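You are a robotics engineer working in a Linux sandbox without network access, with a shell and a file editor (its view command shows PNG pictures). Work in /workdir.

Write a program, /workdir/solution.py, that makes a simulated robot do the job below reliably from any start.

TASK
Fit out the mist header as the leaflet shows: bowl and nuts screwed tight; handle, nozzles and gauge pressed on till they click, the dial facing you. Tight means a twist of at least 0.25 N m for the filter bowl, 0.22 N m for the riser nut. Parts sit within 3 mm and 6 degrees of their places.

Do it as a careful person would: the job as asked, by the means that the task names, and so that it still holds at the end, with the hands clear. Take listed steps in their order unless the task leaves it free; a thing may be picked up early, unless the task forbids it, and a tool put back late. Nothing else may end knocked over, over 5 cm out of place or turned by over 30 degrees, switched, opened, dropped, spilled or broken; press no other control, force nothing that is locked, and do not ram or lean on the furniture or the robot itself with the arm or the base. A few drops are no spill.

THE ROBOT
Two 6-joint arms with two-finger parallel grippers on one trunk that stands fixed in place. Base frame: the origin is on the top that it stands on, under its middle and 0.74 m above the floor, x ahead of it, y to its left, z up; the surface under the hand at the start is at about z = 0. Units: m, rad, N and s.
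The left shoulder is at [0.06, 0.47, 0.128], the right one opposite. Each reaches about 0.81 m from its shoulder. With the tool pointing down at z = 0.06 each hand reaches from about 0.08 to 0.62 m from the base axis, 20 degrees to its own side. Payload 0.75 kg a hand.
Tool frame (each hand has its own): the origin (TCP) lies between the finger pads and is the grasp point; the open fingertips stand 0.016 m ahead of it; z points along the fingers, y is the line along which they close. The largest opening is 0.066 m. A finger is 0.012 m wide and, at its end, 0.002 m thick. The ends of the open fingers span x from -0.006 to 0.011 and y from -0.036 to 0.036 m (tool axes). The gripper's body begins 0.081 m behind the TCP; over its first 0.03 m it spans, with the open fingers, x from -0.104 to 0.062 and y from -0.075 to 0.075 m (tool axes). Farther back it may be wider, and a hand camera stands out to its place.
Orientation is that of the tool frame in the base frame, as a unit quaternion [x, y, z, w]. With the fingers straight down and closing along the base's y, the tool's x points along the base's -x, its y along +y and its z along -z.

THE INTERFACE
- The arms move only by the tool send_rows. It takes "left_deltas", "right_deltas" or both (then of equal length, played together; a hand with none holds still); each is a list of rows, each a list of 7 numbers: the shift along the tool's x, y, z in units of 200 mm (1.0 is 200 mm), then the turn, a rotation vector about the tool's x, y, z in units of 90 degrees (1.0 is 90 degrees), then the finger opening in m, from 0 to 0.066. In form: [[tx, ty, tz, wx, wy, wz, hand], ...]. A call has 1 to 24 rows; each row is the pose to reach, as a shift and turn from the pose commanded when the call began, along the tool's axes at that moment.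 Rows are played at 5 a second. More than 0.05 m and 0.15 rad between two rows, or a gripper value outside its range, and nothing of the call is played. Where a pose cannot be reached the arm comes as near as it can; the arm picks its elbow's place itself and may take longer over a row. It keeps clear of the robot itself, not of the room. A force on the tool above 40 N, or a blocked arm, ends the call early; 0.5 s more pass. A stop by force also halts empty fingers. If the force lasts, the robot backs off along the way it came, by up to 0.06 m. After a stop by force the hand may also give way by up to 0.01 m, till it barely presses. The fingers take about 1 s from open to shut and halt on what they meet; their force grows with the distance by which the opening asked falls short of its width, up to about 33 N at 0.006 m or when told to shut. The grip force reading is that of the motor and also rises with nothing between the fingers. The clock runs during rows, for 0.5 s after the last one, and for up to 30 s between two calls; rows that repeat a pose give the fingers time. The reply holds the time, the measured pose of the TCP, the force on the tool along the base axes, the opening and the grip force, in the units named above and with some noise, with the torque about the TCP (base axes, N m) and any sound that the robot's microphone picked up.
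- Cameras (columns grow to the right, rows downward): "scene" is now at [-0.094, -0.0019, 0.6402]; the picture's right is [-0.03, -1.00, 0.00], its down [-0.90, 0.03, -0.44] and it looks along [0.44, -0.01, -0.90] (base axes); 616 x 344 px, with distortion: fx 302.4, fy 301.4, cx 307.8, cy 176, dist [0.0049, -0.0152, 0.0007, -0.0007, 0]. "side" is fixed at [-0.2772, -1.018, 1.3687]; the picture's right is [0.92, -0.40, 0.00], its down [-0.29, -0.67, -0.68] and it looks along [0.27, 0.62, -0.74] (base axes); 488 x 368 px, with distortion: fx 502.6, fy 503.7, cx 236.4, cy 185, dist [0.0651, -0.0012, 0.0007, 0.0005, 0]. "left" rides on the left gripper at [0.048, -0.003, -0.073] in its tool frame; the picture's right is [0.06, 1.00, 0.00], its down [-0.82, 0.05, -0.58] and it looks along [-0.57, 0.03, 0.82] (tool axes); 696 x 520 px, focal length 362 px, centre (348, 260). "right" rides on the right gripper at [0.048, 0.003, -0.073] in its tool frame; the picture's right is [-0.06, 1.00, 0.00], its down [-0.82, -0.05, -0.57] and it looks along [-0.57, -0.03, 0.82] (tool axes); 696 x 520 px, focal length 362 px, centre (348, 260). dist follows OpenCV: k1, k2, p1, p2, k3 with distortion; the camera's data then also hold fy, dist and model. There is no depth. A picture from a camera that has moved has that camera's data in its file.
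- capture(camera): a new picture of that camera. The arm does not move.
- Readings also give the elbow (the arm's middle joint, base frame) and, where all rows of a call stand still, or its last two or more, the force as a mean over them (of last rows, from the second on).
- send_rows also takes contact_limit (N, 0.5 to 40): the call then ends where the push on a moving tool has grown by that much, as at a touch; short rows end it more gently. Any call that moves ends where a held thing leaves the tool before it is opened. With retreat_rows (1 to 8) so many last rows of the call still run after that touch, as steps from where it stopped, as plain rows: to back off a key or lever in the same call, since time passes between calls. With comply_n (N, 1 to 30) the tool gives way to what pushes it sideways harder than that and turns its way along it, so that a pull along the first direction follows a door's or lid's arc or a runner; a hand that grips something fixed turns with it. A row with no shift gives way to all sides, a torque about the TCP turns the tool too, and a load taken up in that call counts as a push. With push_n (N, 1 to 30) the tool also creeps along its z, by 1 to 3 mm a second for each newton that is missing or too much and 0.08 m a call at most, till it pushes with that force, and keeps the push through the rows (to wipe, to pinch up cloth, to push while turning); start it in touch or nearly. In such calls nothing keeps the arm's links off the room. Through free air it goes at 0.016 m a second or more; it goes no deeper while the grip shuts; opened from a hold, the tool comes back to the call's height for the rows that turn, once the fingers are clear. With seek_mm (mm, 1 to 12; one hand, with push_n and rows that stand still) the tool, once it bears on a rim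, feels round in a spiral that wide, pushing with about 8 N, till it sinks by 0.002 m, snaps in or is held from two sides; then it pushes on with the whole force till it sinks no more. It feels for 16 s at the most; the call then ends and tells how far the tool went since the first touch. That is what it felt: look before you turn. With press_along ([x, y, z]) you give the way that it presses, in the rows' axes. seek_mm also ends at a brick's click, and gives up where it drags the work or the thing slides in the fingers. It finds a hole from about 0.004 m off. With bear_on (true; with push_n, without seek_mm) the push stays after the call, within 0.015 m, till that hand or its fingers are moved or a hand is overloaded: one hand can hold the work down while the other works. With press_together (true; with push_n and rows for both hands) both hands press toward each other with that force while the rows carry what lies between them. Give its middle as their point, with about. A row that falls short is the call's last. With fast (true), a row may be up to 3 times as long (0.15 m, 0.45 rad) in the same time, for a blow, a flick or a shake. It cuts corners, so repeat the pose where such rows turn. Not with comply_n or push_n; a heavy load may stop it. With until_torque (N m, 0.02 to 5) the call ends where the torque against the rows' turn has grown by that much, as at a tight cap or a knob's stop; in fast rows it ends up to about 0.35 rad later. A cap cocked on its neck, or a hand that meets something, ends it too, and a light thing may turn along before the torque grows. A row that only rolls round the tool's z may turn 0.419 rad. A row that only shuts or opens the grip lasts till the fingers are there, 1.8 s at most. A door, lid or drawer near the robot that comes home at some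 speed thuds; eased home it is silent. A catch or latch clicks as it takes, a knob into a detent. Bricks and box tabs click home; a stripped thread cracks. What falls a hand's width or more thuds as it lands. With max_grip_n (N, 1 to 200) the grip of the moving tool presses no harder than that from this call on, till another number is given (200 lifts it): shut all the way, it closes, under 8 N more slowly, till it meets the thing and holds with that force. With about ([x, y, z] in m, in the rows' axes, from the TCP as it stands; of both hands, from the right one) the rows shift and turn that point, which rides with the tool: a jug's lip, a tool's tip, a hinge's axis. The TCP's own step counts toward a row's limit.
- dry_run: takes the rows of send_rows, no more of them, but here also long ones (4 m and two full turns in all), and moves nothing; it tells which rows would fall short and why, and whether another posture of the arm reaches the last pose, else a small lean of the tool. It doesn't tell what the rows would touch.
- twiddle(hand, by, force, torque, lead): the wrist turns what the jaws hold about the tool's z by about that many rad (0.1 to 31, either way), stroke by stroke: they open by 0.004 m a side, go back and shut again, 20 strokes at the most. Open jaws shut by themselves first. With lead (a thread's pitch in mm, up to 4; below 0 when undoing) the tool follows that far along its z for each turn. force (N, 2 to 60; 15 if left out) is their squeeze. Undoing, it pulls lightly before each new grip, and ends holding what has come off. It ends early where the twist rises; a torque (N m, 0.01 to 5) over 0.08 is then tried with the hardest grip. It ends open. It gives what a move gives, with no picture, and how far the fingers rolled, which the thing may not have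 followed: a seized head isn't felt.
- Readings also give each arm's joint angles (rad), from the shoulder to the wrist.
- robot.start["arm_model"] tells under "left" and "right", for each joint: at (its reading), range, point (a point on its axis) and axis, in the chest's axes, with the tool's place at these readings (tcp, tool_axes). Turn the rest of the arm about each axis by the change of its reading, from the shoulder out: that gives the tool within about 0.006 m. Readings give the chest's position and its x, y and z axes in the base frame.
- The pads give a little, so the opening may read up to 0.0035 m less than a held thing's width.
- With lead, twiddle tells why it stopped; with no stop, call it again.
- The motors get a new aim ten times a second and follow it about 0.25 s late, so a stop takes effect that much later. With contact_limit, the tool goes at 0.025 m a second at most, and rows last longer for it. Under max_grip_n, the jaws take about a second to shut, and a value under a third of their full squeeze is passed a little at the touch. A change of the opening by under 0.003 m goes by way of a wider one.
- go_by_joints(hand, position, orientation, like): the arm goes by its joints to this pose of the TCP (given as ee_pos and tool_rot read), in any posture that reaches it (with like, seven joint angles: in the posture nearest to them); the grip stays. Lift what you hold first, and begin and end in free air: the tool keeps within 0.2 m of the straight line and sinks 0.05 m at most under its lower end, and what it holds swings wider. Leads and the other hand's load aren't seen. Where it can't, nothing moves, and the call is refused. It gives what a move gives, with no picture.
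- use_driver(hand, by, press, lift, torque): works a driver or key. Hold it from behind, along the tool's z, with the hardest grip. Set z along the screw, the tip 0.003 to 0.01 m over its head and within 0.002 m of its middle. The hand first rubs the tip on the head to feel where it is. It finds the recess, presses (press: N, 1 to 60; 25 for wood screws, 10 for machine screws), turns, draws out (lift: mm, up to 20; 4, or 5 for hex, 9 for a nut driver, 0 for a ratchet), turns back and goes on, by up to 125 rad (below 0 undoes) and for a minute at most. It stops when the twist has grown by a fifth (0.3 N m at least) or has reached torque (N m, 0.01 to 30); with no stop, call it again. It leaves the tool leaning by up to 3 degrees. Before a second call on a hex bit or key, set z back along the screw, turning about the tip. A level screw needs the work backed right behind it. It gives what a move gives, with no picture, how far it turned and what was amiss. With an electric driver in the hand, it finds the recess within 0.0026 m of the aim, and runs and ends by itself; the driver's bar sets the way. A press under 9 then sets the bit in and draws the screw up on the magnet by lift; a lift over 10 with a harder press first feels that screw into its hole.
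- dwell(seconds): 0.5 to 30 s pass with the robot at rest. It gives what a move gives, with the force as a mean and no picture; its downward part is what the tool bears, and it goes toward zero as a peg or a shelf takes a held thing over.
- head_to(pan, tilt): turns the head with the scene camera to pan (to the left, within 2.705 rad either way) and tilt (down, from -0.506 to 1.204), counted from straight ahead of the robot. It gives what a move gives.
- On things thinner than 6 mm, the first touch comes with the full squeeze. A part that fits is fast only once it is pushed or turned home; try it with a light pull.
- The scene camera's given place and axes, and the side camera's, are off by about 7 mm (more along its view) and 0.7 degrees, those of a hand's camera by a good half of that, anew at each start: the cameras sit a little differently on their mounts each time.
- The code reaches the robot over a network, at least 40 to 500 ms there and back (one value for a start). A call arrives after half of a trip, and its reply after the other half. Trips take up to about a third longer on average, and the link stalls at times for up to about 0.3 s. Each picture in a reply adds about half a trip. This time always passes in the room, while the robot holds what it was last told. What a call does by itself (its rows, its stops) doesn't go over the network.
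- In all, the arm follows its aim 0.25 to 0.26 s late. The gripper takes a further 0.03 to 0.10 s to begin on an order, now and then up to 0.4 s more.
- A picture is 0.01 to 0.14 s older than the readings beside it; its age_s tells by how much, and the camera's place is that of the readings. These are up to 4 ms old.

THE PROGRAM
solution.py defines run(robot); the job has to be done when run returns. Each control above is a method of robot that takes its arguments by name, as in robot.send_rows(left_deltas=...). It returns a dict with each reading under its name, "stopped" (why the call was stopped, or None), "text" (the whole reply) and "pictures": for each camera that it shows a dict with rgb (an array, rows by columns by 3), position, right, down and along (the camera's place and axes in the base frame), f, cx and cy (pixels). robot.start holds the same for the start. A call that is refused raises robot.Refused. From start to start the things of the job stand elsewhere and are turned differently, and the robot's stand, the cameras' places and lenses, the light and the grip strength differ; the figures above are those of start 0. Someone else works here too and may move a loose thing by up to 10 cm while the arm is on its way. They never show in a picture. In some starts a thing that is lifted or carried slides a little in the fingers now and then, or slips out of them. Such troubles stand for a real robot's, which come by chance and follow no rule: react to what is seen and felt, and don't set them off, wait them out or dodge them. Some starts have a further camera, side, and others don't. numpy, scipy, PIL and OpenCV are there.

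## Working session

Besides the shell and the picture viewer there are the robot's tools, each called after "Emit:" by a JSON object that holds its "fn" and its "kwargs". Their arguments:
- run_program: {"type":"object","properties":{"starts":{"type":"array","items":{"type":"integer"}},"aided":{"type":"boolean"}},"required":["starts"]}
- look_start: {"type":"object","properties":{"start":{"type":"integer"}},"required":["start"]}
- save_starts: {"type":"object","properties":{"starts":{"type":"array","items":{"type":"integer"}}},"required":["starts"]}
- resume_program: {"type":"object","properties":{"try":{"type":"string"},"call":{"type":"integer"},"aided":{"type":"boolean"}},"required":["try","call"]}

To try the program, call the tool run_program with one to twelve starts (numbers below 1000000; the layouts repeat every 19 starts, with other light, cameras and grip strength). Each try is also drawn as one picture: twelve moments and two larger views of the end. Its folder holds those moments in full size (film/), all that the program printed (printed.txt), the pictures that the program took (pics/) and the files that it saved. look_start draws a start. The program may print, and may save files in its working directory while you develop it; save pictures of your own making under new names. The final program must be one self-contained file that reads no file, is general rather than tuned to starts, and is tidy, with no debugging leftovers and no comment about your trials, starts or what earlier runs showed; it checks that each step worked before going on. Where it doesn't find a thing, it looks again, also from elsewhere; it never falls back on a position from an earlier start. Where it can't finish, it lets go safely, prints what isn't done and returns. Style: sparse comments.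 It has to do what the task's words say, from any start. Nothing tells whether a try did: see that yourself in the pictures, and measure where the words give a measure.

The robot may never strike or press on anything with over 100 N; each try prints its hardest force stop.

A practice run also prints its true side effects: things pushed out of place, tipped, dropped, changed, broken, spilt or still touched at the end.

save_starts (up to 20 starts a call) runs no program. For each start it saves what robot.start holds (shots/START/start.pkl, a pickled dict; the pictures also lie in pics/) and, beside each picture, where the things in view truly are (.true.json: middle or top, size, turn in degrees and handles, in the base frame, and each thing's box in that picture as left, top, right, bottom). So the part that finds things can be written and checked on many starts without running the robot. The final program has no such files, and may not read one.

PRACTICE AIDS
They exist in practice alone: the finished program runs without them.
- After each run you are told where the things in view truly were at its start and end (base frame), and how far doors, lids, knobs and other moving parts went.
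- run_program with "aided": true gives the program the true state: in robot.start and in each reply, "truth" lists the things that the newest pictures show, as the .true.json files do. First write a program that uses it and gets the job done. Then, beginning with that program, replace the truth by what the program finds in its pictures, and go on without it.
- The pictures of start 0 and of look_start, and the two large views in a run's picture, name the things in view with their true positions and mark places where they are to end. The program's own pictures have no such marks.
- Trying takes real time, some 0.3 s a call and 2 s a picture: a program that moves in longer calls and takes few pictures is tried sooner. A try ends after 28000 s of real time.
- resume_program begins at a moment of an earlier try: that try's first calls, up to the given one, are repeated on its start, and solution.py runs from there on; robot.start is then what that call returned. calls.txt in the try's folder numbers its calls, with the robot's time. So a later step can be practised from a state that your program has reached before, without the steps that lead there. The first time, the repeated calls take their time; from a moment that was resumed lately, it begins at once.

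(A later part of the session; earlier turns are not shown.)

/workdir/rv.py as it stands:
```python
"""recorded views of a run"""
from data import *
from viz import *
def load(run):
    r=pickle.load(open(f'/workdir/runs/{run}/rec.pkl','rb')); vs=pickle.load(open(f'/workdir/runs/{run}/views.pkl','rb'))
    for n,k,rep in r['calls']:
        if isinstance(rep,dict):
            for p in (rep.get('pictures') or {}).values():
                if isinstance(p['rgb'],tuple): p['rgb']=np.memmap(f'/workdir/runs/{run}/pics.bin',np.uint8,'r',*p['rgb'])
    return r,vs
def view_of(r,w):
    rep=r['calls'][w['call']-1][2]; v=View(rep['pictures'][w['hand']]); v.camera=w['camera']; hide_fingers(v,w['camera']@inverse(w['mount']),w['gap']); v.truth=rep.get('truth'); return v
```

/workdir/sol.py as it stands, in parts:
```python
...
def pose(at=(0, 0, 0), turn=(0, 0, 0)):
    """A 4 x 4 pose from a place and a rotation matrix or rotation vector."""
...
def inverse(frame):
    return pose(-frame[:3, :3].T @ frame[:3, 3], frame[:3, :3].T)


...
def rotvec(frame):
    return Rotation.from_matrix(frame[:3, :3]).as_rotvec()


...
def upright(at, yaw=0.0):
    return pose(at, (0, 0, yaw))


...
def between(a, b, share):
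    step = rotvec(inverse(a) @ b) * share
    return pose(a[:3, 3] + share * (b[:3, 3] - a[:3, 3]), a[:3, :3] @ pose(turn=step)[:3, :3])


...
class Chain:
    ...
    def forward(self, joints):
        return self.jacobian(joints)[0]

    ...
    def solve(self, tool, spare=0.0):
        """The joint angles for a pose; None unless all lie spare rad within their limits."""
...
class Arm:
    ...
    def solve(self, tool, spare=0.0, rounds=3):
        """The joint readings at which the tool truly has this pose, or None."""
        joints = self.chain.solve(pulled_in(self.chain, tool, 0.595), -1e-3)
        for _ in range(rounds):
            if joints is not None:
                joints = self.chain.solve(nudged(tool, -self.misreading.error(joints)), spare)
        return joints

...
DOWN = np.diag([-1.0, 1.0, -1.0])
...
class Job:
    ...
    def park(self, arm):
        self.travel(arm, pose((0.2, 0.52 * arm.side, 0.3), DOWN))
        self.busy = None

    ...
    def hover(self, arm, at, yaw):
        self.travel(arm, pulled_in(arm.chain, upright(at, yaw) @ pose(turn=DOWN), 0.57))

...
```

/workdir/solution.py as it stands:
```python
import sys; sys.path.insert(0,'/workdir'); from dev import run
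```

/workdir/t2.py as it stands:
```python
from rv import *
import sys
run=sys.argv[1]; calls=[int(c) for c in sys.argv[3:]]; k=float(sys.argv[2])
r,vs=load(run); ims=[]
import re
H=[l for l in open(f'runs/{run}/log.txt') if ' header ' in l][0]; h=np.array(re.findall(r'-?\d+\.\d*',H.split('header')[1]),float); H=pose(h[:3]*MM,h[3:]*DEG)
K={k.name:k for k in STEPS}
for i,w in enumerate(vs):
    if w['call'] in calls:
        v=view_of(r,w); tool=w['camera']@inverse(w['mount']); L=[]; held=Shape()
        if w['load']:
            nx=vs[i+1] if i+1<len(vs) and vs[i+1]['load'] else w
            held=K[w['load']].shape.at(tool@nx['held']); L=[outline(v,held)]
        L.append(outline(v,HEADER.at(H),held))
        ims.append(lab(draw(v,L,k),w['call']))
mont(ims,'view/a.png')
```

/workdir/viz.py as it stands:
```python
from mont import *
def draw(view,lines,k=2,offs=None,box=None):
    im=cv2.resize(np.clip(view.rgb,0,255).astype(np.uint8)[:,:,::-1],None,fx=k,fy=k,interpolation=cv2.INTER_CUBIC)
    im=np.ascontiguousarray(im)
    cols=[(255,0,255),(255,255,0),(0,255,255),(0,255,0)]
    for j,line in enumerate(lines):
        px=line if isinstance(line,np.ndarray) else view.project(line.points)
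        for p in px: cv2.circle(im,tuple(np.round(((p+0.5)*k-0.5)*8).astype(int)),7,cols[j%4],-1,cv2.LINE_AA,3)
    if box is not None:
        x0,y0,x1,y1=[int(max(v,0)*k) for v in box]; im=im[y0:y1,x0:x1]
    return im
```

Emit:
{"fn": "run_program", "kwargs": {"starts": [77,85,84,86,87,88,90,91,92,94], "aided": true}}

```text
start 77: the program ran to its end; ended at 1469 s after 774 calls; force stops 0; side effects: none; picture: runs/023_start77/film.png
truly, at the start (base frame, m): filter seal middle [0.285, 0.44, 0.021], turned -78.0 degrees; filter screen middle [0.282, 0.322, 0.039], turned -128.0 degrees; riser middle [0.174, 0.069, 0.056], turned -115.0 degrees; riser middle [0.155, 0.028, 0.056], turned -115.0 degrees; riser middle [0.137, -0.013, 0.056], turned -115.0 degrees; valve handle middle [0.195, 0.225, 0.01], turned -156.0 degrees; filter bowl middle [0.41, 0.405, 0.043], turned 96.0 degrees; pressure gauge middle [0.509, -0.093, 0.04], turned -135.0 degrees; riser nut middle [0.343, -0.391, 0.01], turned 62.0 degrees; mist nozzle middle [0.4, -0.234, 0.016], turned 73.0 degrees; riser nut middle [0.017, -0.107, 0.01], turned 98.0 degrees; mist nozzle middle [0.402, 0.035, 0.016], turned -59.0 degrees; riser nut middle [0.247, -0.139, 0.01], turned 28.0 degrees; mist nozzle middle [0.121, -0.274, 0.016], turned -179.0 degrees; fittings block middle [0.17, 0.06, 0.011], turned -115.0 degrees; leaflet middle [0.574, 0.177, 0.133], turned -87.0 degrees
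truly, at the end (base frame, m): filter seal middle [0.34, 0.205, 0.066], turned -61.0 degrees; filter screen middle [0.339, 0.204, 0.103], turned -113.0 degrees; riser middle [0.34, 0.049, 0.113], turned -31.0 degrees; riser middle [0.34, -0.02, 0.113], turned -179.0 degrees; riser middle [0.34, -0.09, 0.113], turned -177.0 degrees; valve handle middle [0.34, 0.29, 0.076], turned -90.0 degrees; filter bowl middle [0.34, 0.205, 0.111], turned 136.0 degrees; pressure gauge middle [0.34, 0.125, 0.1], turned -90.0 degrees; riser nut middle [0.34, -0.09, 0.078], turned 81.0 degrees; mist nozzle middle [0.34, -0.02, 0.167], turned 104.0 degrees; riser nut middle [0.34, 0.05, 0.078], turned 27.0 degrees; mist nozzle middle [0.34, 0.05, 0.167], turned -30.0 degrees; riser nut middle [0.34, -0.02, 0.078], turned -28.0 degrees; mist nozzle middle [0.34, -0.09, 0.167], turned 123.0 degrees; seal rest middle [0.285, 0.44, 0.009], turned -78.0 degrees
trouble at call 472 the arm can't get there
All parts are fitted.

start 85: the program ran to its end; ended at 1329 s after 792 calls; force stops 0; side effects: none; picture: runs/023_start85/film.png
truly, at the start (base frame, m): filter seal middle [0.282, 0.226, 0.021], turned -56.0 degrees; filter screen middle [0.164, 0.231, 0.039], turned -144.0 degrees; riser middle [0.335, -0.102, 0.056], turned -87.0 degrees; riser middle [0.338, -0.147, 0.056], turned -87.0 degrees; riser middle [0.34, -0.192, 0.056], turned -87.0 degrees; valve handle middle [0.542, 0.117, 0.01], turned -97.0 degrees; filter bowl middle [0.228, 0.12, 0.043], turned 126.0 degrees; pressure gauge middle [0.146, -0.049, 0.04], turned -45.0 degrees; riser nut middle [0.447, -0.33, 0.01], turned 135.0 degrees; mist nozzle middle [0.425, -0.275, 0.016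], turned 92.0 degrees; riser nut middle [0.527, -0.045, 0.01], turned 151.0 degrees; mist nozzle middle [0.16, -0.267, 0.016], turned -116.0 degrees; riser nut middle [0.212, -0.17, 0.01], turned -9.0 degrees; mist nozzle middle [0.387, -0.407, 0.016], turned 167.0 degrees; seal rest middle [0.282, 0.226, 0.009], turned -56.0 degrees; fittings block middle [0.336, -0.112, 0.011], turned -87.0 degrees
truly, at the end (base frame, m): filter seal middle [0.439, 0.106, 0.066], turned -59.0 degrees; filter screen middle [0.441, 0.104, 0.103], turned -98.0 degrees; riser middle [0.44, -0.191, 0.113], turned -162.0 degrees; riser middle [0.44, -0.12, 0.113], turned 168.0 degrees; riser middle [0.44, -0.05, 0.113], turned -57.0 degrees; valve handle middle [0.44, 0.19, 0.076], turned -90.0 degrees; filter bowl middle [0.44, 0.105, 0.111], turned 46.0 degrees; pressure gauge middle [0.44, 0.025, 0.1], turned -90.0 degrees; riser nut middle [0.44, -0.19, 0.078], turned -174.0 degrees; mist nozzle middle [0.44, -0.05, 0.167], turned 49.0 degrees; riser nut middle [0.44, -0.05, 0.078], turned 142.0 degrees; mist nozzle middle [0.44, -0.121, 0.167], turned -174.0 degrees; riser nut middle [0.44, -0.12, 0.078], turned -57.0 degrees; mist nozzle middle [0.44, -0.191, 0.167], turned 153.0 degrees; seal rest middle [0.282, 0.226, 0.009], turned -56.0 degrees
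All parts are fitted.

start 84: the program ran to its end; ended at 1567 s after 831 calls; force stops 0; side effects: none; picture: runs/023_start84/film.png
truly, at the start (base frame, m): filter seal middle [0.182, 0.34, 0.021], turned -96.0 degrees; filter screen middle [0.219, 0.117, 0.039], turned 32.0 degrees; riser middle [0.213, -0.054, 0.056], turned -77.0 degrees; riser middle [0.224, -0.097, 0.056], turned -77.0 degrees; riser middle [0.234, -0.141, 0.056], turned -77.0 degrees; valve handle middle [0.41, 0.11, 0.01], turned -108.0 degrees; filter bowl middle [0.238, 0.194, 0.043], turned 88.0 degrees; pressure gauge middle [0.434, -0.053, 0.04], turned 71.0 degrees; riser nut middle [0.076, -0.178, 0.01], turned -150.0 degrees; mist nozzle middle [0.216, -0.387, 0.016], turned -1.0 degrees; riser nut middle [0.444, -0.372, 0.01], turned -151.0 degrees; mist nozzle middle [0.132, -0.24, 0.016], turned -92.0 degrees; riser nut middle [0.374, -0.236, 0.01], turned -108.0 degrees; mist nozzle middle [0.433, -0.279, 0.016], turned -45.0 degrees; fittings block middle [0.215, -0.063, 0.011], turned -77.0 degrees; leaflet middle [0.587, -0.033, 0.133], turned -94.0 degrees
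truly, at the end (base frame, m): filter seal middle [0.34, 0.155, 0.066], turned -65.0 degrees; filter screen middle [0.34, 0.155, 0.103], turned 91.0 degrees; riser middle [0.34, 0.0, 0.113], turned -47.0 degrees; riser middle [0.34, -0.07, 0.113], turned -168.0 degrees; riser middle [0.34, -0.14, 0.113], turned -152.0 degrees; valve handle middle [0.34, 0.24, 0.076], turned -90.0 degrees; filter bowl middle [0.34, 0.155, 0.111], turned -46.0 degrees; pressure gauge middle [0.34, 0.075, 0.1], turned -90.0 degrees; riser nut middle [0.34, -0.07, 0.078], turned 154.0 degrees; mist nozzle middle [0.34, 0.0, 0.167], turned -106.0 degrees; riser nut middle [0.34, -0.14, 0.078], turned -146.0 degrees; mist nozzle middle [0.34, -0.07, 0.167], turned -152.0 degrees; riser nut middle [0.34, 0.0, 0.078], turned -135.0 degrees; mist nozzle middle [0.34, -0.14, 0.167], turned -90.0 degrees; seal rest middle [0.182, 0.34, 0.009], turned -96.0 degrees
All parts are fitted.

start 86: the program ran to its end; ended at 1556 s after 740 calls; force stops 0; side effects: none; picture: runs/023_start86/film.png
truly, at the start (base frame, m): filter seal middle [0.25, 0.303, 0.021], turned -125.0 degrees; filter screen middle [0.278, 0.208, 0.039], turned -88.0 degrees; riser middle [0.182, -0.005, 0.056], turned -105.0 degrees; riser middle [0.17, -0.049, 0.056], turned -105.0 degrees; riser middle [0.158, -0.092, 0.056], turned -105.0 degrees; valve handle middle [0.195, 0.158, 0.01], turned -103.0 degrees; filter bowl middle [0.489, 0.41, 0.043], turned -116.0 degrees; pressure gauge middle [0.461, 0.141, 0.04], turned 110.0 degrees; riser nut middle [0.479, -0.3, 0.01], turned -19.0 degrees; mist nozzle middle [0.288, -0.107, 0.016], turned 127.0 degrees; riser nut middle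 [0.413, -0.256, 0.01], turned -165.0 degrees; mist nozzle middle [0.13, -0.248, 0.016], turned 148.0 degrees; riser nut middle [0.4, -0.321, 0.01], turned -43.0 degrees; mist nozzle middle [0.281, -0.285, 0.016], turned -106.0 degrees; seal rest middle [0.25, 0.303, 0.009], turned -125.0 degrees; fittings block middle [0.18, -0.015, 0.011], turned -105.0 degrees
truly, at the end (base frame, m): filter seal middle [0.39, 0.155, 0.066], turned -52.0 degrees; filter screen middle [0.39, 0.156, 0.103], turned -58.0 degrees; riser middle [0.39, -0.14, 0.113], turned -167.0 degrees; riser middle [0.389, 0.0, 0.113], turned -78.0 degrees; riser middle [0.39, -0.07, 0.113], turned 178.0 degrees; valve handle middle [0.39, 0.24, 0.076], turned -90.0 degrees; filter bowl middle [0.39, 0.155, 0.111], turned -123.0 degrees; pressure gauge middle [0.39, 0.075, 0.1], turned -90.0 degrees; riser nut middle [0.39, 0.0, 0.078], turned 47.0 degrees; mist nozzle middle [0.39, 0.0, 0.167], turned 143.0 degrees; riser nut middle [0.39, -0.07, 0.078], turned -160.0 degrees; mist nozzle middle [0.39, -0.07, 0.167], turned 58.0 degrees; riser nut middle [0.39, -0.14, 0.078], turned -24.0 degrees; mist nozzle middle [0.389, -0.141, 0.167], turned -122.0 degrees; seal rest middle [0.249, 0.303, 0.009], turned -125.0 degrees
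All parts are fitted.

start 87: the program ran to its end; ended at 1544 s after 883 calls; force stops 0; side effects: none; picture: runs/023_start87/film.png
truly, at the start (base frame, m): filter seal middle [0.328, 0.458, 0.021], turned -69.0 degrees; filter screen middle [0.612, 0.478, 0.039], turned 88.0 degrees; riser middle [0.305, 0.045, 0.056], turned -90.0 degrees; riser middle [0.305, 0.0, 0.056], turned -90.0 degrees; riser middle [0.305, -0.045, 0.056], turned -90.0 degrees; valve handle middle [0.44, 0.47, 0.01], turned 160.0 degrees; filter bowl middle [0.308, 0.331, 0.043], turned 2.0 degrees; pressure gauge middle [0.152, 0.081, 0.04], turned 89.0 degrees; riser nut middle [0.46, -0.179, 0.01], turned 37.0 degrees; mist nozzle middle [0.227, -0.169, 0.016], turned 123.0 degrees; riser nut middle [0.222, 0.132, 0.01], turned -72.0 degrees; mist nozzle middle [0.347, -0.121, 0.016], turned 37.0 degrees; riser nut middle [0.379, -0.319, 0.01], turned -110.0 degrees; mist nozzle middle [0.362, 0.0, 0.016], turned -2.0 degrees; fittings block middle [0.305, 0.035, 0.011], turned -90.0 degrees; seal rest middle [0.328, 0.458, 0.009], turned -69.0 degrees
truly, at the end (base frame, m): filter seal middle [0.44, 0.255, 0.066], turned -57.0 degrees; filter screen middle [0.44, 0.254, 0.103], turned 88.0 degrees; riser middle [0.44, 0.1, 0.113], turned -31.0 degrees; riser middle [0.44, 0.029, 0.113], turned -76.0 degrees; riser middle [0.439, -0.04, 0.113], turned -151.0 degrees; valve handle middle [0.44, 0.34, 0.076], turned 90.0 degrees; filter bowl middle [0.44, 0.255, 0.111], turned -21.0 degrees; pressure gauge middle [0.44, 0.175, 0.1], turned -90.0 degrees; riser nut middle [0.44, -0.04, 0.078], turned 86.0 degrees; mist nozzle middle [0.439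, -0.04, 0.167], turned -162.0 degrees; riser nut middle [0.44, 0.1, 0.078], turned -27.0 degrees; mist nozzle middle [0.44, 0.03, 0.167], turned 84.0 degrees; riser nut middle [0.44, 0.03, 0.078], turned -133.0 degrees; mist nozzle middle [0.44, 0.1, 0.167], turned 174.0 degrees; seal rest middle [0.328, 0.458, 0.009], turned -69.0 degrees
trouble at call 711 the hand's place over the header isn't clear
All parts are fitted.

start 88: the program ran to its end; ended at 1402 s after 877 calls; force stops 0; side effects: none; picture: runs/023_start88/film.png
truly, at the start (base frame, m): filter seal middle [0.263, 0.251, 0.021], turned -106.0 degrees; filter screen middle [0.182, 0.184, 0.039], turned 161.0 degrees; riser middle [0.173, -0.031, 0.056], turned -108.0 degrees; riser middle [0.159, -0.074, 0.056], turned -108.0 degrees; riser middle [0.146, -0.117, 0.056], turned -108.0 degrees; valve handle middle [0.493, 0.167, 0.01], turned 81.0 degrees; filter bowl middle [0.488, -0.179, 0.043], turned -84.0 degrees; pressure gauge middle [0.478, -0.299, 0.04], turned -73.0 degrees; riser nut middle [0.434, -0.51, 0.01], turned 123.0 degrees; mist nozzle middle [0.302, -0.211, 0.016], turned -135.0 degrees; riser nut middle [0.41, -0.368, 0.01], turned 8.0 degrees; mist nozzle middle [0.148, -0.32, 0.016], turned -35.0 degrees; riser nut middle [0.162, -0.25, 0.01], turned -70.0 degrees; mist nozzle middle [0.582, -0.353, 0.016], turned -106.0 degrees; fittings block middle [0.17, -0.041, 0.011], turned -108.0 degrees; seal rest middle [0.263, 0.251, 0.009], turned -106.0 degrees
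truly, at the end (base frame, m): filter seal middle [0.39, 0.055, 0.066], turned -60.0 degrees; filter screen middle [0.389, 0.055, 0.103], turned -124.0 degrees; riser middle [0.39, -0.24, 0.113], turned 177.0 degrees; riser middle [0.39, -0.17, 0.113], turned -169.0 degrees; riser middle [0.39, -0.1, 0.113], turned -169.0 degrees; valve handle middle [0.39, 0.14, 0.076], turned 90.0 degrees; filter bowl middle [0.39, 0.055, 0.111], turned -65.0 degrees; pressure gauge middle [0.39, -0.025, 0.1], turned -90.0 degrees; riser nut middle [0.39, -0.17, 0.078], turned 156.0 degrees; mist nozzle middle [0.39, -0.17, 0.167], turned 29.0 degrees; riser nut middle [0.39, -0.24, 0.078], turned 27.0 degrees; mist nozzle middle [0.389, -0.1, 0.167], turned -96.0 degrees; riser nut middle [0.39, -0.1, 0.078], turned -72.0 degrees; mist nozzle middle [0.39, -0.24, 0.167], turned 151.0 degrees; seal rest middle [0.263, 0.25, 0.009], turned -106.0 degrees
trouble at call 123 the hand's place over the header isn't clear
trouble at call 608 the nut isn't where it was
All parts are fitted.

start 90: the program ran to its end; ended at 1396 s after 828 calls; force stops 0; side effects: none; picture: runs/023_start90/film.png
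truly, at the start (base frame, m): filter seal middle [0.227, 0.171, 0.021], turned -103.0 degrees; filter screen middle [0.376, 0.4, 0.039], turned 86.0 degrees; riser middle [0.304, -0.066, 0.056], turned -82.0 degrees; riser middle [0.31, -0.11, 0.056], turned -82.0 degrees; riser middle [0.316, -0.155, 0.056], turned -82.0 degrees; valve handle middle [0.449, 0.281, 0.01], turned -176.0 degrees; filter bowl middle [0.323, 0.09, 0.043], turned -29.0 degrees; pressure gauge middle [0.206, -0.215, 0.04], turned -20.0 degrees; riser nut middle [0.265, -0.403, 0.01], turned -144.0 degrees; mist nozzle middle [0.382, -0.113, 0.016], turned 157.0 degrees; riser nut middle [0.144, -0.043, 0.01], turned -107.0 degrees; mist nozzle middle [0.519, -0.007, 0.016], turned -121.0 degrees; riser nut middle [0.105, -0.172, 0.01], turned -101.0 degrees; mist nozzle middle [0.504, -0.406, 0.016], turned 55.0 degrees; seal rest middle [0.227, 0.171, 0.009], turned -103.0 degrees; fittings block middle [0.305, -0.076, 0.011], turned -82.0 degrees
truly, at the end (base frame, m): filter seal middle [0.44, 0.105, 0.066], turned -75.0 degrees; filter screen middle [0.441, 0.104, 0.103], turned 102.0 degrees; riser middle [0.44, -0.05, 0.113], turned -76.0 degrees; riser middle [0.441, -0.19, 0.113], turned -166.0 degrees; riser middle [0.44, -0.121, 0.113], turned -97.0 degrees; valve handle middle [0.44, 0.19, 0.076], turned 90.0 degrees; filter bowl middle [0.44, 0.105, 0.111], turned -53.0 degrees; pressure gauge middle [0.44, 0.025, 0.1], turned -90.0 degrees; riser nut middle [0.44, -0.19, 0.078], turned -125.0 degrees; mist nozzle middle [0.44, -0.19, 0.167], turned -38.0 degrees; riser nut middle [0.44, -0.05, 0.078], turned 168.0 degrees; mist nozzle middle [0.44, -0.05, 0.167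], turned -166.0 degrees; riser nut middle [0.44, -0.12, 0.078], turned -145.0 degrees; mist nozzle middle [0.44, -0.121, 0.167], turned 41.0 degrees
All parts are fitted.

start 91: the program ran to its end; ended at 1408 s after 791 calls; force stops 0; side effects: none; picture: runs/023_start91/film.png
truly, at the start (base frame, m): filter seal middle [0.138, 0.281, 0.021], turned -126.0 degrees; filter screen middle [0.432, 0.108, 0.039], turned 166.0 degrees; riser middle [0.22, -0.117, 0.056], turned -90.0 degrees; riser middle [0.22, -0.162, 0.056], turned -90.0 degrees; riser middle [0.22, -0.207, 0.056], turned -90.0 degrees; valve handle middle [0.458, 0.326, 0.01], turned 77.0 degrees; filter bowl middle [0.198, 0.117, 0.043], turned 5.0 degrees; pressure gauge middle [0.424, 0.022, 0.04], turned 123.0 degrees; riser nut middle [0.147, 0.038, 0.01], turned 82.0 degrees; mist nozzle middle [0.494, -0.304, 0.016], turned -3.0 degrees; riser nut middle [0.136, -0.355, 0.01], turned 66.0 degrees; mist nozzle middle [0.377, -0.315, 0.016], turned -79.0 degrees; riser nut middle [0.261, -0.284, 0.01], turned 101.0 degrees; mist nozzle middle [0.418, -0.053, 0.016], turned -143.0 degrees; fittings block middle [0.22, -0.127, 0.011], turned -90.0 degrees; leaflet middle [0.573, -0.017, 0.133], turned -89.0 degrees
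truly, at the end (base frame, m): filter seal middle [0.34, 0.105, 0.066], turned -37.0 degrees; filter screen middle [0.339, 0.105, 0.103], turned -164.0 degrees; riser middle [0.34, -0.12, 0.113], turned -152.0 degrees; riser middle [0.34, -0.19, 0.113], turned -152.0 degrees; riser middle [0.34, -0.05, 0.113], turned -137.0 degrees; valve handle middle [0.34, 0.19, 0.076], turned 90.0 degrees; filter bowl middle [0.34, 0.105, 0.111], turned 28.0 degrees; pressure gauge middle [0.34, 0.025, 0.1], turned -90.0 degrees; riser nut middle [0.34, -0.05, 0.078], turned 57.0 degrees; mist nozzle middle [0.34, -0.19, 0.167], turned -6.0 degrees; riser nut middle [0.34, -0.19, 0.078], turned -50.0 degrees; mist nozzle middle [0.34, -0.12, 0.167], turned -83.0 degrees; riser nut middle [0.34, -0.12, 0.078], turned 3.0 degrees; mist nozzle middle [0.339, -0.05, 0.167], turned -175.0 degrees; seal rest middle [0.138, 0.281, 0.009], turned -126.0 degrees
trouble at call 488 the arm can't get there
trouble at call 495 the arm can't get there
trouble at call 502 the nut isn't where it was
All parts are fitted.

start 92: the program ran to its end; ended at 1490 s after 723 calls; force stops 0; side effects: none; picture: runs/023_start92/film.png
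truly, at the start (base frame, m): filter seal middle [0.324, 0.36, 0.021], turned -85.0 degrees; filter screen middle [0.47, 0.138, 0.039], turned -162.0 degrees; riser middle [0.255, 0.01, 0.056], turned -86.0 degrees; riser middle [0.258, -0.035, 0.056], turned -86.0 degrees; riser middle [0.261, -0.08, 0.056], turned -86.0 degrees; valve handle middle [0.11, 0.05, 0.01], turned -151.0 degrees; filter bowl middle [0.249, 0.198, 0.043], turned 20.0 degrees; pressure gauge middle [0.334, 0.214, 0.04], turned 179.0 degrees; riser nut middle [0.108, -0.159, 0.01], turned 151.0 degrees; mist nozzle middle [0.292, -0.242, 0.016], turned 34.0 degrees; riser nut middle [0.254, -0.144, 0.01], turned 86.0 degrees; mist nozzle middle [0.183, -0.345, 0.016], turned -26.0 degrees; riser nut middle [0.507, -0.245, 0.01], turned -96.0 degrees; mist nozzle middle [0.175, -0.056, 0.016], turned 67.0 degrees; fittings block middle [0.256, 0.0, 0.011], turned -86.0 degrees; leaflet middle [0.614, 0.088, 0.133], turned -92.0 degrees
truly, at the end (base frame, m): filter seal middle [0.39, 0.156, 0.066], turned -59.0 degrees; filter screen middle [0.391, 0.155, 0.103], turned -117.0 degrees; riser middle [0.39, 0.0, 0.113], turned -57.0 degrees; riser middle [0.39, -0.07, 0.113], turned -161.0 degrees; riser middle [0.39, -0.14, 0.113], turned -161.0 degrees; valve handle middle [0.39, 0.24, 0.076], turned 90.0 degrees; filter bowl middle [0.39, 0.155, 0.111], turned 103.0 degrees; pressure gauge middle [0.39, 0.075, 0.1], turned -90.0 degrees; riser nut middle [0.39, 0.0, 0.078], turned -175.0 degrees; mist nozzle middle [0.39, -0.07, 0.167], turned -11.0 degrees; riser nut middle [0.39, -0.07, 0.078], turned 25.0 degrees; mist nozzle middle [0.39, 0.0, 0.167], turned -160.0 degrees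; riser nut middle [0.39, -0.14, 0.078], turned -92.0 degrees; mist nozzle middle [0.39, -0.14, 0.167], turned 8.0 degrees; seal rest middle [0.324, 0.36, 0.009], turned -85.0 degrees
All parts are fitted.

start 94: the program ran to its end; ended at 1524 s after 794 calls; force stops 0; side effects: none; picture: runs/023_start94/film.png
truly, at the start (base frame, m): filter seal middle [0.294, 0.342, 0.021], turned -97.0 degrees; filter screen middle [0.123, 0.204, 0.039], turned 130.0 degrees; riser middle [0.278, -0.132, 0.056], turned -96.0 degrees; riser middle [0.273, -0.176, 0.056], turned -96.0 degrees; riser middle [0.268, -0.221, 0.056], turned -96.0 degrees; valve handle middle [0.224, 0.171, 0.01], turned -152.0 degrees; filter bowl middle [0.474, 0.121, 0.043], turned -29.0 degrees; pressure gauge middle [0.477, -0.07, 0.04], turned 7.0 degrees; riser nut middle [0.462, -0.439, 0.01], turned 62.0 degrees; mist nozzle middle [0.417, -0.297, 0.016], turned 174.0 degrees; riser nut middle [0.133, -0.093, 0.01], turned -21.0 degrees; mist nozzle middle [0.17, -0.174, 0.016], turned -129.0 degrees; riser nut middle [0.485, -0.005, 0.01], turned -180.0 degrees; mist nozzle middle [0.474, -0.249, 0.016], turned 107.0 degrees; fittings block middle [0.277, -0.142, 0.011], turned -96.0 degrees; seal rest middle [0.294, 0.342, 0.009], turned -97.0 degrees
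truly, at the end (base frame, m): filter seal middle [0.39, 0.155, 0.066], turned -78.0 degrees; filter screen middle [0.39, 0.155, 0.103], turned -171.0 degrees; riser middle [0.39, -0.141, 0.113], turned -141.0 degrees; riser middle [0.391, -0.07, 0.113], turned -146.0 degrees; riser middle [0.39, 0.0, 0.113], turned -170.0 degrees; valve handle middle [0.39, 0.24, 0.076], turned 90.0 degrees; filter bowl middle [0.39, 0.155, 0.111], turned 10.0 degrees; pressure gauge middle [0.39, 0.075, 0.1], turned -90.0 degrees; riser nut middle [0.39, -0.14, 0.078], turned 98.0 degrees; mist nozzle middle [0.39, -0.141, 0.167], turned 160.0 degrees; riser nut middle [0.39, -0.07, 0.078], turned -121.0 degrees; mist nozzle middle [0.39, 0.0, 0.167], turned -55.0 degrees; riser nut middle [0.39, 0.0, 0.078], turned 154.0 degrees; mist nozzle middle [0.39, -0.07, 0.167], turned 77.0 degrees; seal rest middle [0.293, 0.343, 0.009], turned -96.0 degrees
All parts are fitted.
```

```bash
cd /workdir; for x in 77 91; do grep -B3 -A1 "TROUBLE" runs/023_start$x/log.txt | cut -c1-260; done; grep -B16 -A6 "TROUBLE the hand" runs/023_start87/log.txt | cut -c1-150;  grep -B16 -A6 "TROUBLE the hand" runs/023_start88/log.txt | cut -c1-150
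```

```text
[464 891] confirm nut 0.83/64 [ 0.4 -0.5  1.2  2.   2.  -0. ] TRUE [340. -20.] z69 tilt0 yaw-28.0
[464 891] === MOVE nut left x 50 from [   3.2 -105.7    0. ] to False tilt -0 yaw 105
[472 919]   < send_rows {} None ["left hand out of reach, approached as far as the arm can: row 8 (row 8: the arm would meet the robot's body; short by 0.004 m and 0.0 rad)"]
[472 919] !!! TROUBLE the arm can't get there
[475 923] === MOVE nut right x 50 from [   2.6 -100.7   -0.1] to False tilt -14 yaw 120
[484 885] confirm nut 0.88/59 [-0.3 -0.6  1.8  2.3 -0.5  0. ] TRUE [340. -50.] z69 tilt0 yaw57.0
[484 885] === MOVE nut right x 190 from [ 129.2 -351.2    0. ] to False tilt -7 yaw -150
[488 897]   < send_rows {} None ["right hand out of reach, approached as far as the arm can: row 6 (row 6: the arm would meet the robot's body; short by 0.008 m and 0.0 rad)"]
[488 897] !!! TROUBLE the arm can't get there
[491 902] === MOVE nut right x 190 from [ 129.3 -349.6    0. ] to False tilt -7 yaw -90
[495 913]   < send_rows {} None ["right hand out of reach, approached as far as the arm can: row 7 (row 7: the arm would meet the robot's body; short by 0.009 m and 0.0 rad)"]
[495 913] !!! TROUBLE the arm can't get there
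[498 918] === MOVE nut right x 190 from [ 130.  -350.1    0. ] to False tilt 28 yaw 75
[502 929] !!! TROUBLE the nut isn't where it was
[510 943] check nozzle False kept 0.00/0 [0. 0. 0. 0. 0. 0.] [414.  -49.1  -0.1]
[691 1244]   settle [-1.3  0.   0.1] > [0.1 0.3 0. ] 4 elbow 0.90
[694 1247] load True 0.02/1 0.97/62 [ 3.3  0.   0.8  0.1 -0.2  0. ] gap 17.9 TRUE [363.  -1.] z32 tilt0 yaw-2.0 is [371.3 -14.2  31.8]
[699 1262] self False 0.86/85 [0. 0. 0. 0. 0. 0.]
[699 1262] load True 1.00/63 1.00/62 [ 0.2  0.  -0.2 -0.1  0.3 -0. ] gap 17.9 TRUE [440.  98.] z173 tilt0 yaw-108.0 is [449.1  84.4 173.3]
[701 1263] self False 0.85/84 [0. 0. 0. 0. 0. 0.]
[701 1263] load True 1.00/62 1.00/63 [ 0.   0.   0.  -0.1  0.  -0. ] gap 17.9 TRUE [440. 100.] z166 tilt1 yaw-107.0 is [449.1  86.3 165.8]
[703 1265] self False 0.87/85 [0. 0. 0. 0. 0. 0.]
[703 1265] load True 1.00/63 1.00/64 [ 0.  -0.   0.   0.1  0.   0. ] gap 17.9 TRUE [440. 100.] z169 tilt1 yaw-107.0 is [449.2  86.5 168.5]
[705 1266] self False 0.88/84 [0. 0. 0. 0. 0. 0.]
[705 1266] load True 1.00/61 1.00/62 [-0. -0.  0.  0.  0.  0.] gap 17.9 TRUE [440. 100.] z163 tilt1 yaw-107.0 is [448.9  86.9 163. ]
[707 1267] self False 0.85/84 [0. 0. 0. 0. 0. 0.]
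[707 1267] load True 1.00/62 1.00/60 [-0.  0.  0. -0.  0. -0.] gap 17.9 TRUE [441. 100.] z166 tilt1 yaw-107.0 is [450.1  86.4 165.8]
[709 1269] self False 0.84/89 [0. 0. 0. 0. 0. 0.]
[709 1269] load True 1.00/63 1.00/60 [-0.   0.   0.  -0.1  0.  -0. ] gap 17.9 TRUE [440. 100.] z164 tilt0 yaw-107.0 is [449.   85.5 164.3]
[711 1270] self False 0.87/87 [0. 0. 0. 0. 0. 0.]
[711 1270] load True 1.00/61 1.00/62 [-0.  0.  0.  0.  0.  0.] gap 17.9 TRUE [440. 100.] z167 tilt1 yaw-107.0 is [449.1  86.2 166.2]
[711 1270] !!! TROUBLE the hand's place over the header isn't clear
[717 1288] load True 1.00/65 1.00/66 [-0.2 -0.1  0.1  0.  -0.1  0. ] gap 17.9 TRUE [195.  -2.] z13 tilt0 yaw99.0 is [203.3 -15.4  13.6]
[719 1290]   down [-0.3 -0.4  3.5] foot 0.5 [ 0.1 -3.2 12.1]
[723 1294] === MOVE nozzle right x 190 from [ 235.7 -183.5   -0.1] to False tilt 14 yaw 150
[733 1323] check nozzle True kept 0.95/102 [ 0.5  0.4  0.   0.   0.  -0. ] [ 235.5 -182.6   -0.1]
[734 1324]   settle [-1.5 -0.1  3.1] > [-0.8  0.4 -0.2] 1 elbow 1.85
[738 1329] load True 0.99/90 0.99/92 [-0.4 -0.  -0.4  0.3 -0.3 -0. ] gap 17.6 TRUE [ 225. -170.] z30 tilt0 yaw123.0 is [ 234.2 -183.8   30.4]
[104 185]   settle [-1.1 -0.9 -1.6] > [-0.5 -0.7 -0.6] 4 elbow 1.09
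[107 188] load True 0.65/255 0.64/254 [-0.1 -0.1  0.1  0.2 -0.3 -0.1] gap 48.3 TRUE [ 486. -179.] z28 tilt0 yaw-85.0 is [ 475.1 -190.4   28.2]
[111 197] self False 0.87/87 [0. 0. 0. 0. 0. 0.]
[111 197] load True 0.70/278 0.69/273 [ 0.6  0.2 -0.5 -0.2  0.7  0. ] gap 48.3 TRUE [392.  54.] z151 tilt1 yaw19.0 is [381.3  41.2 152.4]
[113 199] self False 0.82/89 [0. 0. 0. 0. 0. 0.]
[113 199] load True 0.67/260 0.67/261 [-0.  0. -0. -0. -0.  0.] gap 48.3 TRUE [392.  54.] z143 tilt1 yaw20.0 is [381.8  41.7 144.3]
[115 200] self False 0.79/87 [0. 0. 0. 0. 0. 0.]
[115 200] load True 0.66/257 0.66/257 [ 0.  0. -0. -0.  0.  0.] gap 48.3 TRUE [392.  54.] z143 tilt0 yaw20.0 is [381.7  42.  144.7]
[117 202] self False 0.80/86 [0. 0. 0. 0. 0. 0.]
[117 202] load True 0.65/256 0.66/257 [-0.  0.  0.  0.  0. -0.] gap 48.3 TRUE [392.  54.] z143 tilt0 yaw20.0 is [381.5  42.  144.8]
[119 204] self False 0.81/87 [0. 0. 0. 0. 0. 0.]
[119 204] load True 0.65/255 0.65/255 [-0. -0.  0.  0. -0. -0.] gap 48.3 TRUE [391.  54.] z143 tilt0 yaw20.0 is [381.2  41.8 144.9]
[121 205] self False 0.83/89 [0. 0. 0. 0. 0. 0.]
[121 205] load True 0.65/254 0.66/255 [ 0. -0. -0.  0.  0. -0.] gap 48.3 TRUE [391.  54.] z144 tilt0 yaw20.0 is [381.   41.8 145.2]
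[123 207] self False 0.82/89 [0. 0. 0. 0. 0. 0.]
[123 207] load True 0.66/256 0.66/257 [-0.  0.  0. -0. -0.  0.] gap 48.3 TRUE [391.  54.] z144 tilt0 yaw20.0 is [380.9  41.8 145.4]
[123 207] !!! TROUBLE the hand's place over the header isn't clear
[129 220] load True 0.66/262 0.65/260 [ 0.1  0.  -0.  -0.1 -0.   0. ] gap 48.3 TRUE [284.  18.] z9 tilt1 yaw-54.0 is [273.2   8.1  12.5]
[131 223]   down [-1.4  1.7  5.8] foot 2.8 [-1.9  2.9 10.1]
[135 227] === MOVE bowl left x -105 from [274.8  10.4   0. ] to False tilt 7 yaw 150
[142 247] check handle False kept 0.69/140 [0. 0. 0. 0. 0. 0.] [479.8 157.7  -0.1]
[145 249] check bowl True kept 0.72/231 [ 0.2 -0.  -0.1  0.   0.   0. ] [275.2  11.1   0.1]
[146 251]   settle [-0.3  0.9  3.5] > [ 1.1  0.3 -1.8] 1 elbow 1.12
```

```bash
cd /workdir && for d in runs/023_*; do echo $d $(grep -h "screwed" $d/log.txt | awk '{printf "%s ",$4}') $(grep -c until_torque $d/log.txt) $(grep -h "stroke" $d/log.txt | cut -d' ' -f4- | tr -d '\n') $(tail -1 $d/log.txt | cut -d' ' -f3-6); done; grep -h -B3 screwed runs/023_start{85,87,90}/log.txt | cut -c1-110 | head -60
```

```text
runs/023_start77 18.82 19.05 19.10 19.23 0 left 0 [4. 9.9 7. ]right 0 [ 5.8 11.7 9.1]right 0 [ 5.9 11.8 10. ]left 0 [3.8 9.7 6.6] cpu 177.160682867 mem 215
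runs/023_start84 21.51 19.09 19.14 18.98 0 left 0 [ 4.1 10. 6.5]right 0 [ 5.8 11.7 9.1]right 0 [ 5.9 11.7 8.8]left 7 [4.4 8.1 6.6] cpu 152.536245687 mem 219
runs/023_start85 20.85 18.86 19.04 19.14 0 left 0 [ 4.2 10. 5.6]right 0 [ 5.6 11.4 9.1]right 0 [ 5.7 11.5 8.8]right -7 [5.8 7.2 5.8] cpu 136.858144547 mem 230
runs/023_start86 18.91 18.86 19.22 19.25 0 left 0 [ 4.1 10. 7.7]right 0 [ 5.7 11.5 9.2]right 0 [ 5.8 11.6 10.1]left 14 [5.2 8.1 6.6] cpu 140.55261946 mem 219
runs/023_start87 18.78 19.12 19.30 19.23 0 left 0 [ 4.4 10.3 7.4]left 0 [ 4.1 10. 6.5]right 14 [ 7.7 10.4 8.8]left -14 [2.5 3.6 3.6] cpu 177.859522061 mem 221
runs/023_start88 18.64 18.87 18.85 18.74 3 left 7 [4. 9.8 7. ]right 0 [ 5.7 11.5 8.8]right 0 [ 5.5 11.4 9.2]right 0 [ 5.8 11.6 8.7] cpu 133.143416483 mem 224
runs/023_start90 19.39 19.34 18.99 18.94 0 left 7 [4.1 9.9 6.5]right 0 [ 5.7 11.5 8.8]right 0 [ 5.6 11.4 9.1]right -7 [5.8 7.2 5.8] cpu 161.477176952 mem 211
runs/023_start91 19.05 20.88 19.18 19.28 0 left 0 [4. 9.9 7. ]right 0 [ 5.8 11.6 8.7]right 0 [ 5.9 11.7 8.8]right 0 [ 5.7 11.5 9.2] cpu 169.321221894 mem 223
runs/023_start92 19.00 18.81 19.17 18.92 0 left 0 [ 4.1 10. 6.5]right 0 [ 5.7 11.6 9.2]right 0 [ 5.8 11.7 8.7]left 14 [5.3 8.1 6.9] cpu 143.813828471 mem 217
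runs/023_start94 18.82 18.88 19.44 19.79 0 left 0 [ 4.1 10. 7.7]right 0 [ 5.7 11.6 9.2]right 0 [ 5.8 11.7 8.7]left 14 [5.2 8.1 6.6] cpu 158.35089606 mem 217
[197 355]   turn 20.78 tq 0.31 z 0.31 tight 1 [ 0.3 -0.   5.7] [-0.3 -0.2  8. ] base 0.10
[200 357]   turn 20.83 tq 0.33 z 0.33 tight 1 [0.3 0.3 4.9] [ 1.8 -3.  13. ] base 0.10
[201 358]   turn 20.84 tq 0.52 z 0.52 tight 1 [ 0.4 -0.   5. ] [ 2.6 -3.3 12.7] base 0.10
[205 365] screwed 20.85
--
[375 659]   turn 18.83 tq 0.24 z 0.24 tight 1 [-0.6  0.9  0.3] [4.1 3.6 0.6] base 0.10
[376 660]   turn 18.84 tq 0.25 z 0.25 tight 1 [-0.4  0.9  0.3] [4.2 4.1 0.6] base 0.10
[377 660]   turn 18.85 tq 0.42 z 0.42 tight 1 [-0.4  0.7  0.3] [ 0.7  1.2 -1.5] base 0.10
[381 668] screwed 18.86
--
[465 834]   turn 19.02 tq 0.41 z 0.41 tight 0 [-0.1  0.6  0.3] [-1.8 -1.   0. ] base 0.10
[466 835]   turn 19.03 tq 0.46 z 0.46 tight 0 [-0.2  0.6  0.3] [-4.7 -4.3  0. ] base 0.10
[471 840]   turn 19.03 tq 0.53 z 0.53 tight 1 [ 0.3  0.1 -0.3] [ 8.2  5.4 -0.6] base 0.10
[475 849] screwed 19.04
--
[608 1083]   turn 19.11 tq 0.36 z 0.37 tight 0 [-0.9  1.5  1.9] [0.  1.6 1.4] base 0.09
[609 1084]   turn 19.13 tq 0.41 z 0.37 tight 0 [-0.9  1.6  2.1] [-7.2 -7.5  0.1] base 0.09
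[614 1089]   turn 19.13 tq 0.42 z 0.44 tight 1 [ 0.4 -0.7  1.4] [4.2 3.2 3.9] base 0.09
[618 1096] screwed 19.14
--
[159 328]   turn 18.75 tq 0.43 z 0.43 tight 0 [ 0.1 -0.4  1.6] [ 0.  -0.2  6.8] base 0.12
[160 328]   turn 18.76 tq 0.51 z 0.51 tight 0 [ 0.1 -0.4  1.6] [-0.3 -1.   7.3] base 0.12
[165 335]   turn 18.77 tq 0.56 z 0.56 tight 1 [ 0.5 -0.8  2.4] [ 0.8 -3.1 10.9] base 0.12
[169 343] screwed 18.78
--
[332 640]   turn 19.09 tq 0.36 z 0.36 tight 0 [1.  0.5 0.9] [ 7.2 -5.6 -0.2] base 0.10
[333 641]   turn 19.10 tq 0.42 z 0.42 tight 0 [1.  0.3 1. ] [-5.5  6.5 -0.6] base 0.10
[338 648]   turn 19.11 tq 0.42 z 0.42 tight 1 [0.2 0.5 0.3] [ 7.  -5.9  0. ] base 0.10
[342 658] screwed 19.12
--
[482 895]   turn 19.27 tq 0.31 z 0.36 tight 1 [-0.1  0.3  0.9] [5.8 4.8 4.3] base 0.08
[483 896]   turn 19.28 tq 0.36 z 0.42 tight 1 [-0.2  0.   1.1] [8.  7.8 0.8] base 0.08
[484 896]   turn 19.29 tq 0.51 z 0.54 tight 1 [-0.3 -0.3  0.9] [-4.7 -5.9  1. ] base 0.08
[488 903] screwed 19.30
--
[669 1201]   turn 19.19 tq 0.26 z 0.32 tight 1 [-0.2  0.3  2. ] [-8.2  8.   1.7] base 0.04
[670 1202]   turn 19.20 tq 0.35 z 0.41 tight 1 [-0.2  0.5  1.9] [-5.7  5.2  3.2] base 0.04
[671 1202]   turn 19.22 tq 0.41 z 0.46 tight 1 [-0.2  0.3  1.9] [-7.6  7.6  1. ] base 0.04
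[675 1208] screwed 19.23
--
[177 335]   turn 19.36 tq 0.47 z 0.43 tight 0 [-0.5  0.5  1.8] [-2.   1.2  7.7] base 0.07
[182 341]   turn 19.37 tq 0.39 z 0.42 tight 1 [0.1 0.2 1.3] [  8.7 -10.1   2. ] base 0.07
[183 342]   turn 19.39 tq 0.47 z 0.47 tight 1 [0.3 0.2 1.5] [-6.9  5.2  2.7] base 0.07
[187 350] screwed 19.39
--
[364 636]   turn 19.32 tq 0.35 z 0.35 tight 1 [-0.2  0.   1.1] [1.2 0.4 8.5] base 0.11
[365 637]   turn 19.33 tq 0.40 z 0.40 tight 1 [-0.2  0.1  1. ] [-2.1 -3.1  3.3] base 0.11
[366 638]   turn 19.34 tq 0.46 z 0.46 tight 1 [-0.3  0.3  1. ] [-3.1 -3.8  2.1] base 0.11
[370 646] screwed 19.34
--
[467 824]   turn 18.98 tq 0.35 z 0.35 tight 1 [-0.4 -0.2  0.6] [-2.2 -1.9  1.3] base 0.10
[468 825]   turn 18.99 tq 0.39 z 0.39 tight 1 [-0.5 -0.   0.6] [-0.7 -2.5  1.5] base 0.10
[469 826]   turn 18.99 tq 0.49 z 0.49 tight 1 [-0.5  0.1  0.5] [-3.3 -3.   1.8] base 0.10
[473 833] screwed 18.99
--
[612 1073]   turn 18.92 tq 0.31 z 0.33 tight 1 [-0.2  1.1  1.6] [7.3 7.6 5. ] base 0.07
[613 1074]   turn 18.93 tq 0.36 z 0.38 tight 1 [-0.1  1.   1.7] [5.2 6.2 6. ] base 0.07
[614 1074]   turn 18.94 tq 0.39 z 0.41 tight 1 [-0.1  0.9  1.7] [9.1 9.2 0.1] base 0.07
[618 1082] screwed 18.94
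```

```bash
cd /workdir && cat > exp3.py <<'E'
from sol import *
import pickle
def run(robot):
    job=Job(robot); out=[]
    rng=np.random.default_rng(0)
    for arm in job.arms: job.park(arm)
    for arm in job.arms[1:]:
        sh=arm.chain.shoulder*(1,1,0)
        job.hover(arm,sh+(0.2,-0.2*arm.side,0.2),0.7*-arm.side)
        base=arm.chain.forward(arm.aim); n=0
        while n<700:
            a=rng.uniform(-0.2,1.6)*-arm.side; way=np.array([np.cos(a),np.sin(a),0])
            at=sh+way*rng.uniform(0.09,0.23)+Z*rng.uniform(0.02,0.3)
            tool=upright(at,rng.uniform(-np.pi,np.pi))@pose(turn=Y*rng.uniform(-.45,.45))@pose(turn=DOWN)
            j=arm.chain.solve(tool,0.1)
            if j is None or abs(j[5]-arm.aim[5])>2.8: continue
            pre=pose(sh+way*0.3+Z*max(at[2],0.1),tool[:3,:3]); mid=between(base,pre,.5)
            rows=[[*(s[:3,3]/0.2).tolist(),*(rotvec(s)/(np.pi/2)).tolist(),0.05] for s in (inverse(base)@t for t in (mid,pre,tool))]
            try: r=robot.dry_run(**{arm.hand+'_deltas':rows}); t=r['text'] if isinstance(r,dict) else str(r)
            except robot.Refused as e: t='REF '+str(e)
            out.append((arm.hand,tool,j,t)); n+=1
        job.park(arm)
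    pickle.dump(out,open('dry.pkl','wb'))
E
echo "import sys; sys.path.insert(0,'/workdir'); from exp3 import run" > solution.py; grep -A14 "498 918" runs/023_start91/log.txt | cut -c1-150;  grep -B3 -A6 "TROUBLE the nut" runs/023_start88/log.txt | cut -c1-150; python3 - <<'E'
from rv import *
r,vs=load('023_start91')
for c in (488,495,502):
    rep=r['calls'][c-1][2]; print(c,rep['right_ee_pos'],rep['right_joint angles'],[t['centre'] for t in rep.get('truth') or [] if 'nut' in t['name']])
E
python3 t2.py 023_start91 1 502
```

```text
[498 918] === MOVE nut right x 190 from [ 130.  -350.1    0. ] to False tilt 28 yaw 75
[502 929] !!! TROUBLE the nut isn't where it was
[510 943] check nozzle False kept 0.00/0 [0. 0. 0. 0. 0. 0.] [414.  -49.1  -0.1]
[510 943] found nut(129,-351) missing []
[510 943] === MOVE nut right x 190 from [ 129.1 -351.    -0. ] to False tilt -14 yaw -120
[516 956] check nut True kept 0.74/163 [-0.2  0.3  0.5  0.   0.  -0. ] [ 129.7 -349.6    0.5]
[517 958]   settle [-0.6  0.6  3.1] > [ 0.4 -0.2 -0.2] 1 elbow 2.40
[521 962] load True 0.64/125 0.62/121 [ 0.4  0.  -0.3 -0.1  0.1 -0. ] gap 34.6 TRUE [ 137. -355.] z30 tilt0 yaw66.0 is [ 131.  -349.9   30.5]
[524 970] self True 0.93/127 [ 0.1 -0.5 -0.2 -0.  -0.1  0. ]
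[524 970] load True 0.67/120 0.64/117 [-0.  -0.   0.1 -0.1  0.4 -0. ] gap 34.6 TRUE [ 338. -192.] z174 tilt0 yaw-25.0 is [ 334.1 -188.3  174.5]
[526 972] self True 0.95/144 [ 0.  -0.1 -0.1  0.  -0.  -0. ]
[526 972] load True 0.66/128 0.68/129 [ 0.   0.   0.1 -0.   0.3 -0. ] gap 34.6 TRUE [ 340. -190.] z164 tilt0 yaw-25.0 is [ 335.8 -185.9  164.9]
[527 973]   settle [0.5 0.5 0.9] > [ 0.2 -0.3 -0.4] 1 elbow 1.28
[528 974]   down [ 0.5  0.1 -1.2] foot 153.4 [-0.4  0.8  1.9]
[529 976]   down [ 0.4 -0.1 -0.9] foot 143.5 [ 0.9 -0.3  2.6]
[602 965] confirm nut 0.82/62 [-0.2 -0.8  1.8  1.2 -1.8  0. ] TRUE [ 390. -240.] z69 tilt0 yaw27.0
[602 965] === MOVE nut right x 50 from [ 150.7 -255.4   -0. ] to False tilt -0 yaw -120
[608 975] check nut False GONE 0.05/10 [0. 0. 0. 0. 0. 0.] [ 150.2 -259.5    0. ]
[608 975] !!! TROUBLE the nut isn't where it was
[615 986] found nut(229,-300) missing []
[615 986] === MOVE nut right x 50 from [ 229.2 -299.9    0. ] to False tilt -0 yaw -150
[621 998] check nut True kept 0.84/162 [-0.7  0.4  0.3  0.   0.   0. ] [ 228.9 -303.8    0.4]
[625 1003] load True 0.72/119 0.71/118 [-0.2  0.   0.3 -0.   0.1  0. ] gap 33.8 TRUE [ 242. -293.] z30 tilt0 yaw-74.0 is [ 229.1 -303.7   29.3]
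[628 1009] self True 0.92/167 [ 0.3 -0.2  0.3 -0.   0.1  0.1]
[628 1009] load True 0.70/111 0.70/111 [ 0.1  0.  -0.1 -0.1  0.1 -0. ] gap 33.8 TRUE [ 388. -102.] z177 tilt0 yaw-60.0 is [ 378.2 -114.2  177.2]
488 [0.14, -0.3599, 0.0795] [0.906, -0.532, 0.0, 2.587, 0.026, 1.232, 0.309] [[0.34, -0.05, 0.078], [0.136, -0.355, 0.01], [0.34, -0.12, 0.078]]
495 [0.1406, -0.3577, 0.0671] [1.063, -0.508, 0.0, 2.62, -0.086, 1.162, -0.538] [[0.34, -0.05, 0.078], [0.136, -0.355, 0.01], [0.34, -0.12, 0.078]]Traceback (most recent call last):
  File "<stdin>", line 4, in <module>
KeyError: 'right_ee_pos'
```

Emit:
{"fn": "run_program", "kwargs": {"starts": [0], "aided": true}}

```text
start 0: the program ran to its end; ended at 254 s after 710 calls; force stops 0; side effects: none; picture: runs/024_start0/film.png
truly, at the start (base frame, m): filter seal middle [0.13, 0.313, 0.021], turned -97.0 degrees; filter screen middle [0.4, 0.292, 0.039], turned 160.0 degrees; riser middle [0.232, -0.005, 0.056], turned -98.0 degrees; riser middle [0.226, -0.049, 0.056], turned -98.0 degrees; riser middle [0.22, -0.094, 0.056], turned -98.0 degrees; valve handle middle [0.107, 0.18, 0.01], turned 167.0 degrees; filter bowl middle [0.133, 0.008, 0.043], turned -166.0 degrees; pressure gauge middle [0.064, -0.096, 0.04], turned -1.0 degrees; riser nut middle [0.168, -0.213, 0.01], turned -79.0 degrees; mist nozzle middle [0.316, -0.224, 0.016], turned -137.0 degrees; riser nut middle [0.378, -0.228, 0.01], turned -157.0 degrees; mist nozzle middle [0.322, -0.316, 0.016], turned 50.0 degrees; riser nut middle [0.423, -0.049, 0.01], turned -155.0 degrees; mist nozzle middle [0.473, -0.026, 0.016], turned 81.0 degrees; fittings block middle [0.231, -0.015, 0.011], turned -98.0 degrees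; seal rest middle [0.13, 0.313, 0.009], turned -97.0 degrees
truly, at the end (base frame, m): filter seal middle [0.13, 0.313, 0.021], turned -97.0 degrees; filter screen middle [0.4, 0.292, 0.039], turned 160.0 degrees; riser middle [0.232, -0.005, 0.056], turned -98.0 degrees; riser middle [0.226, -0.049, 0.056], turned -98.0 degrees; riser middle [0.22, -0.094, 0.056], turned -98.0 degrees; valve handle middle [0.107, 0.18, 0.01], turned 167.0 degrees; filter bowl middle [0.133, 0.008, 0.043], turned -166.0 degrees; pressure gauge middle [0.064, -0.096, 0.04], turned -1.0 degrees; riser nut middle [0.168, -0.213, 0.01], turned -79.0 degrees; mist nozzle middle [0.316, -0.224, 0.016], turned -137.0 degrees; riser nut middle [0.378, -0.228, 0.01], turned -157.0 degrees; mist nozzle middle [0.322, -0.316, 0.016], turned 50.0 degrees; riser nut middle [0.423, -0.049, 0.01], turned -155.0 degrees; mist nozzle middle [0.473, -0.026, 0.016], turned 81.0 degrees; seal rest middle [0.13, 0.313, 0.009], turned -97.0 degrees
```

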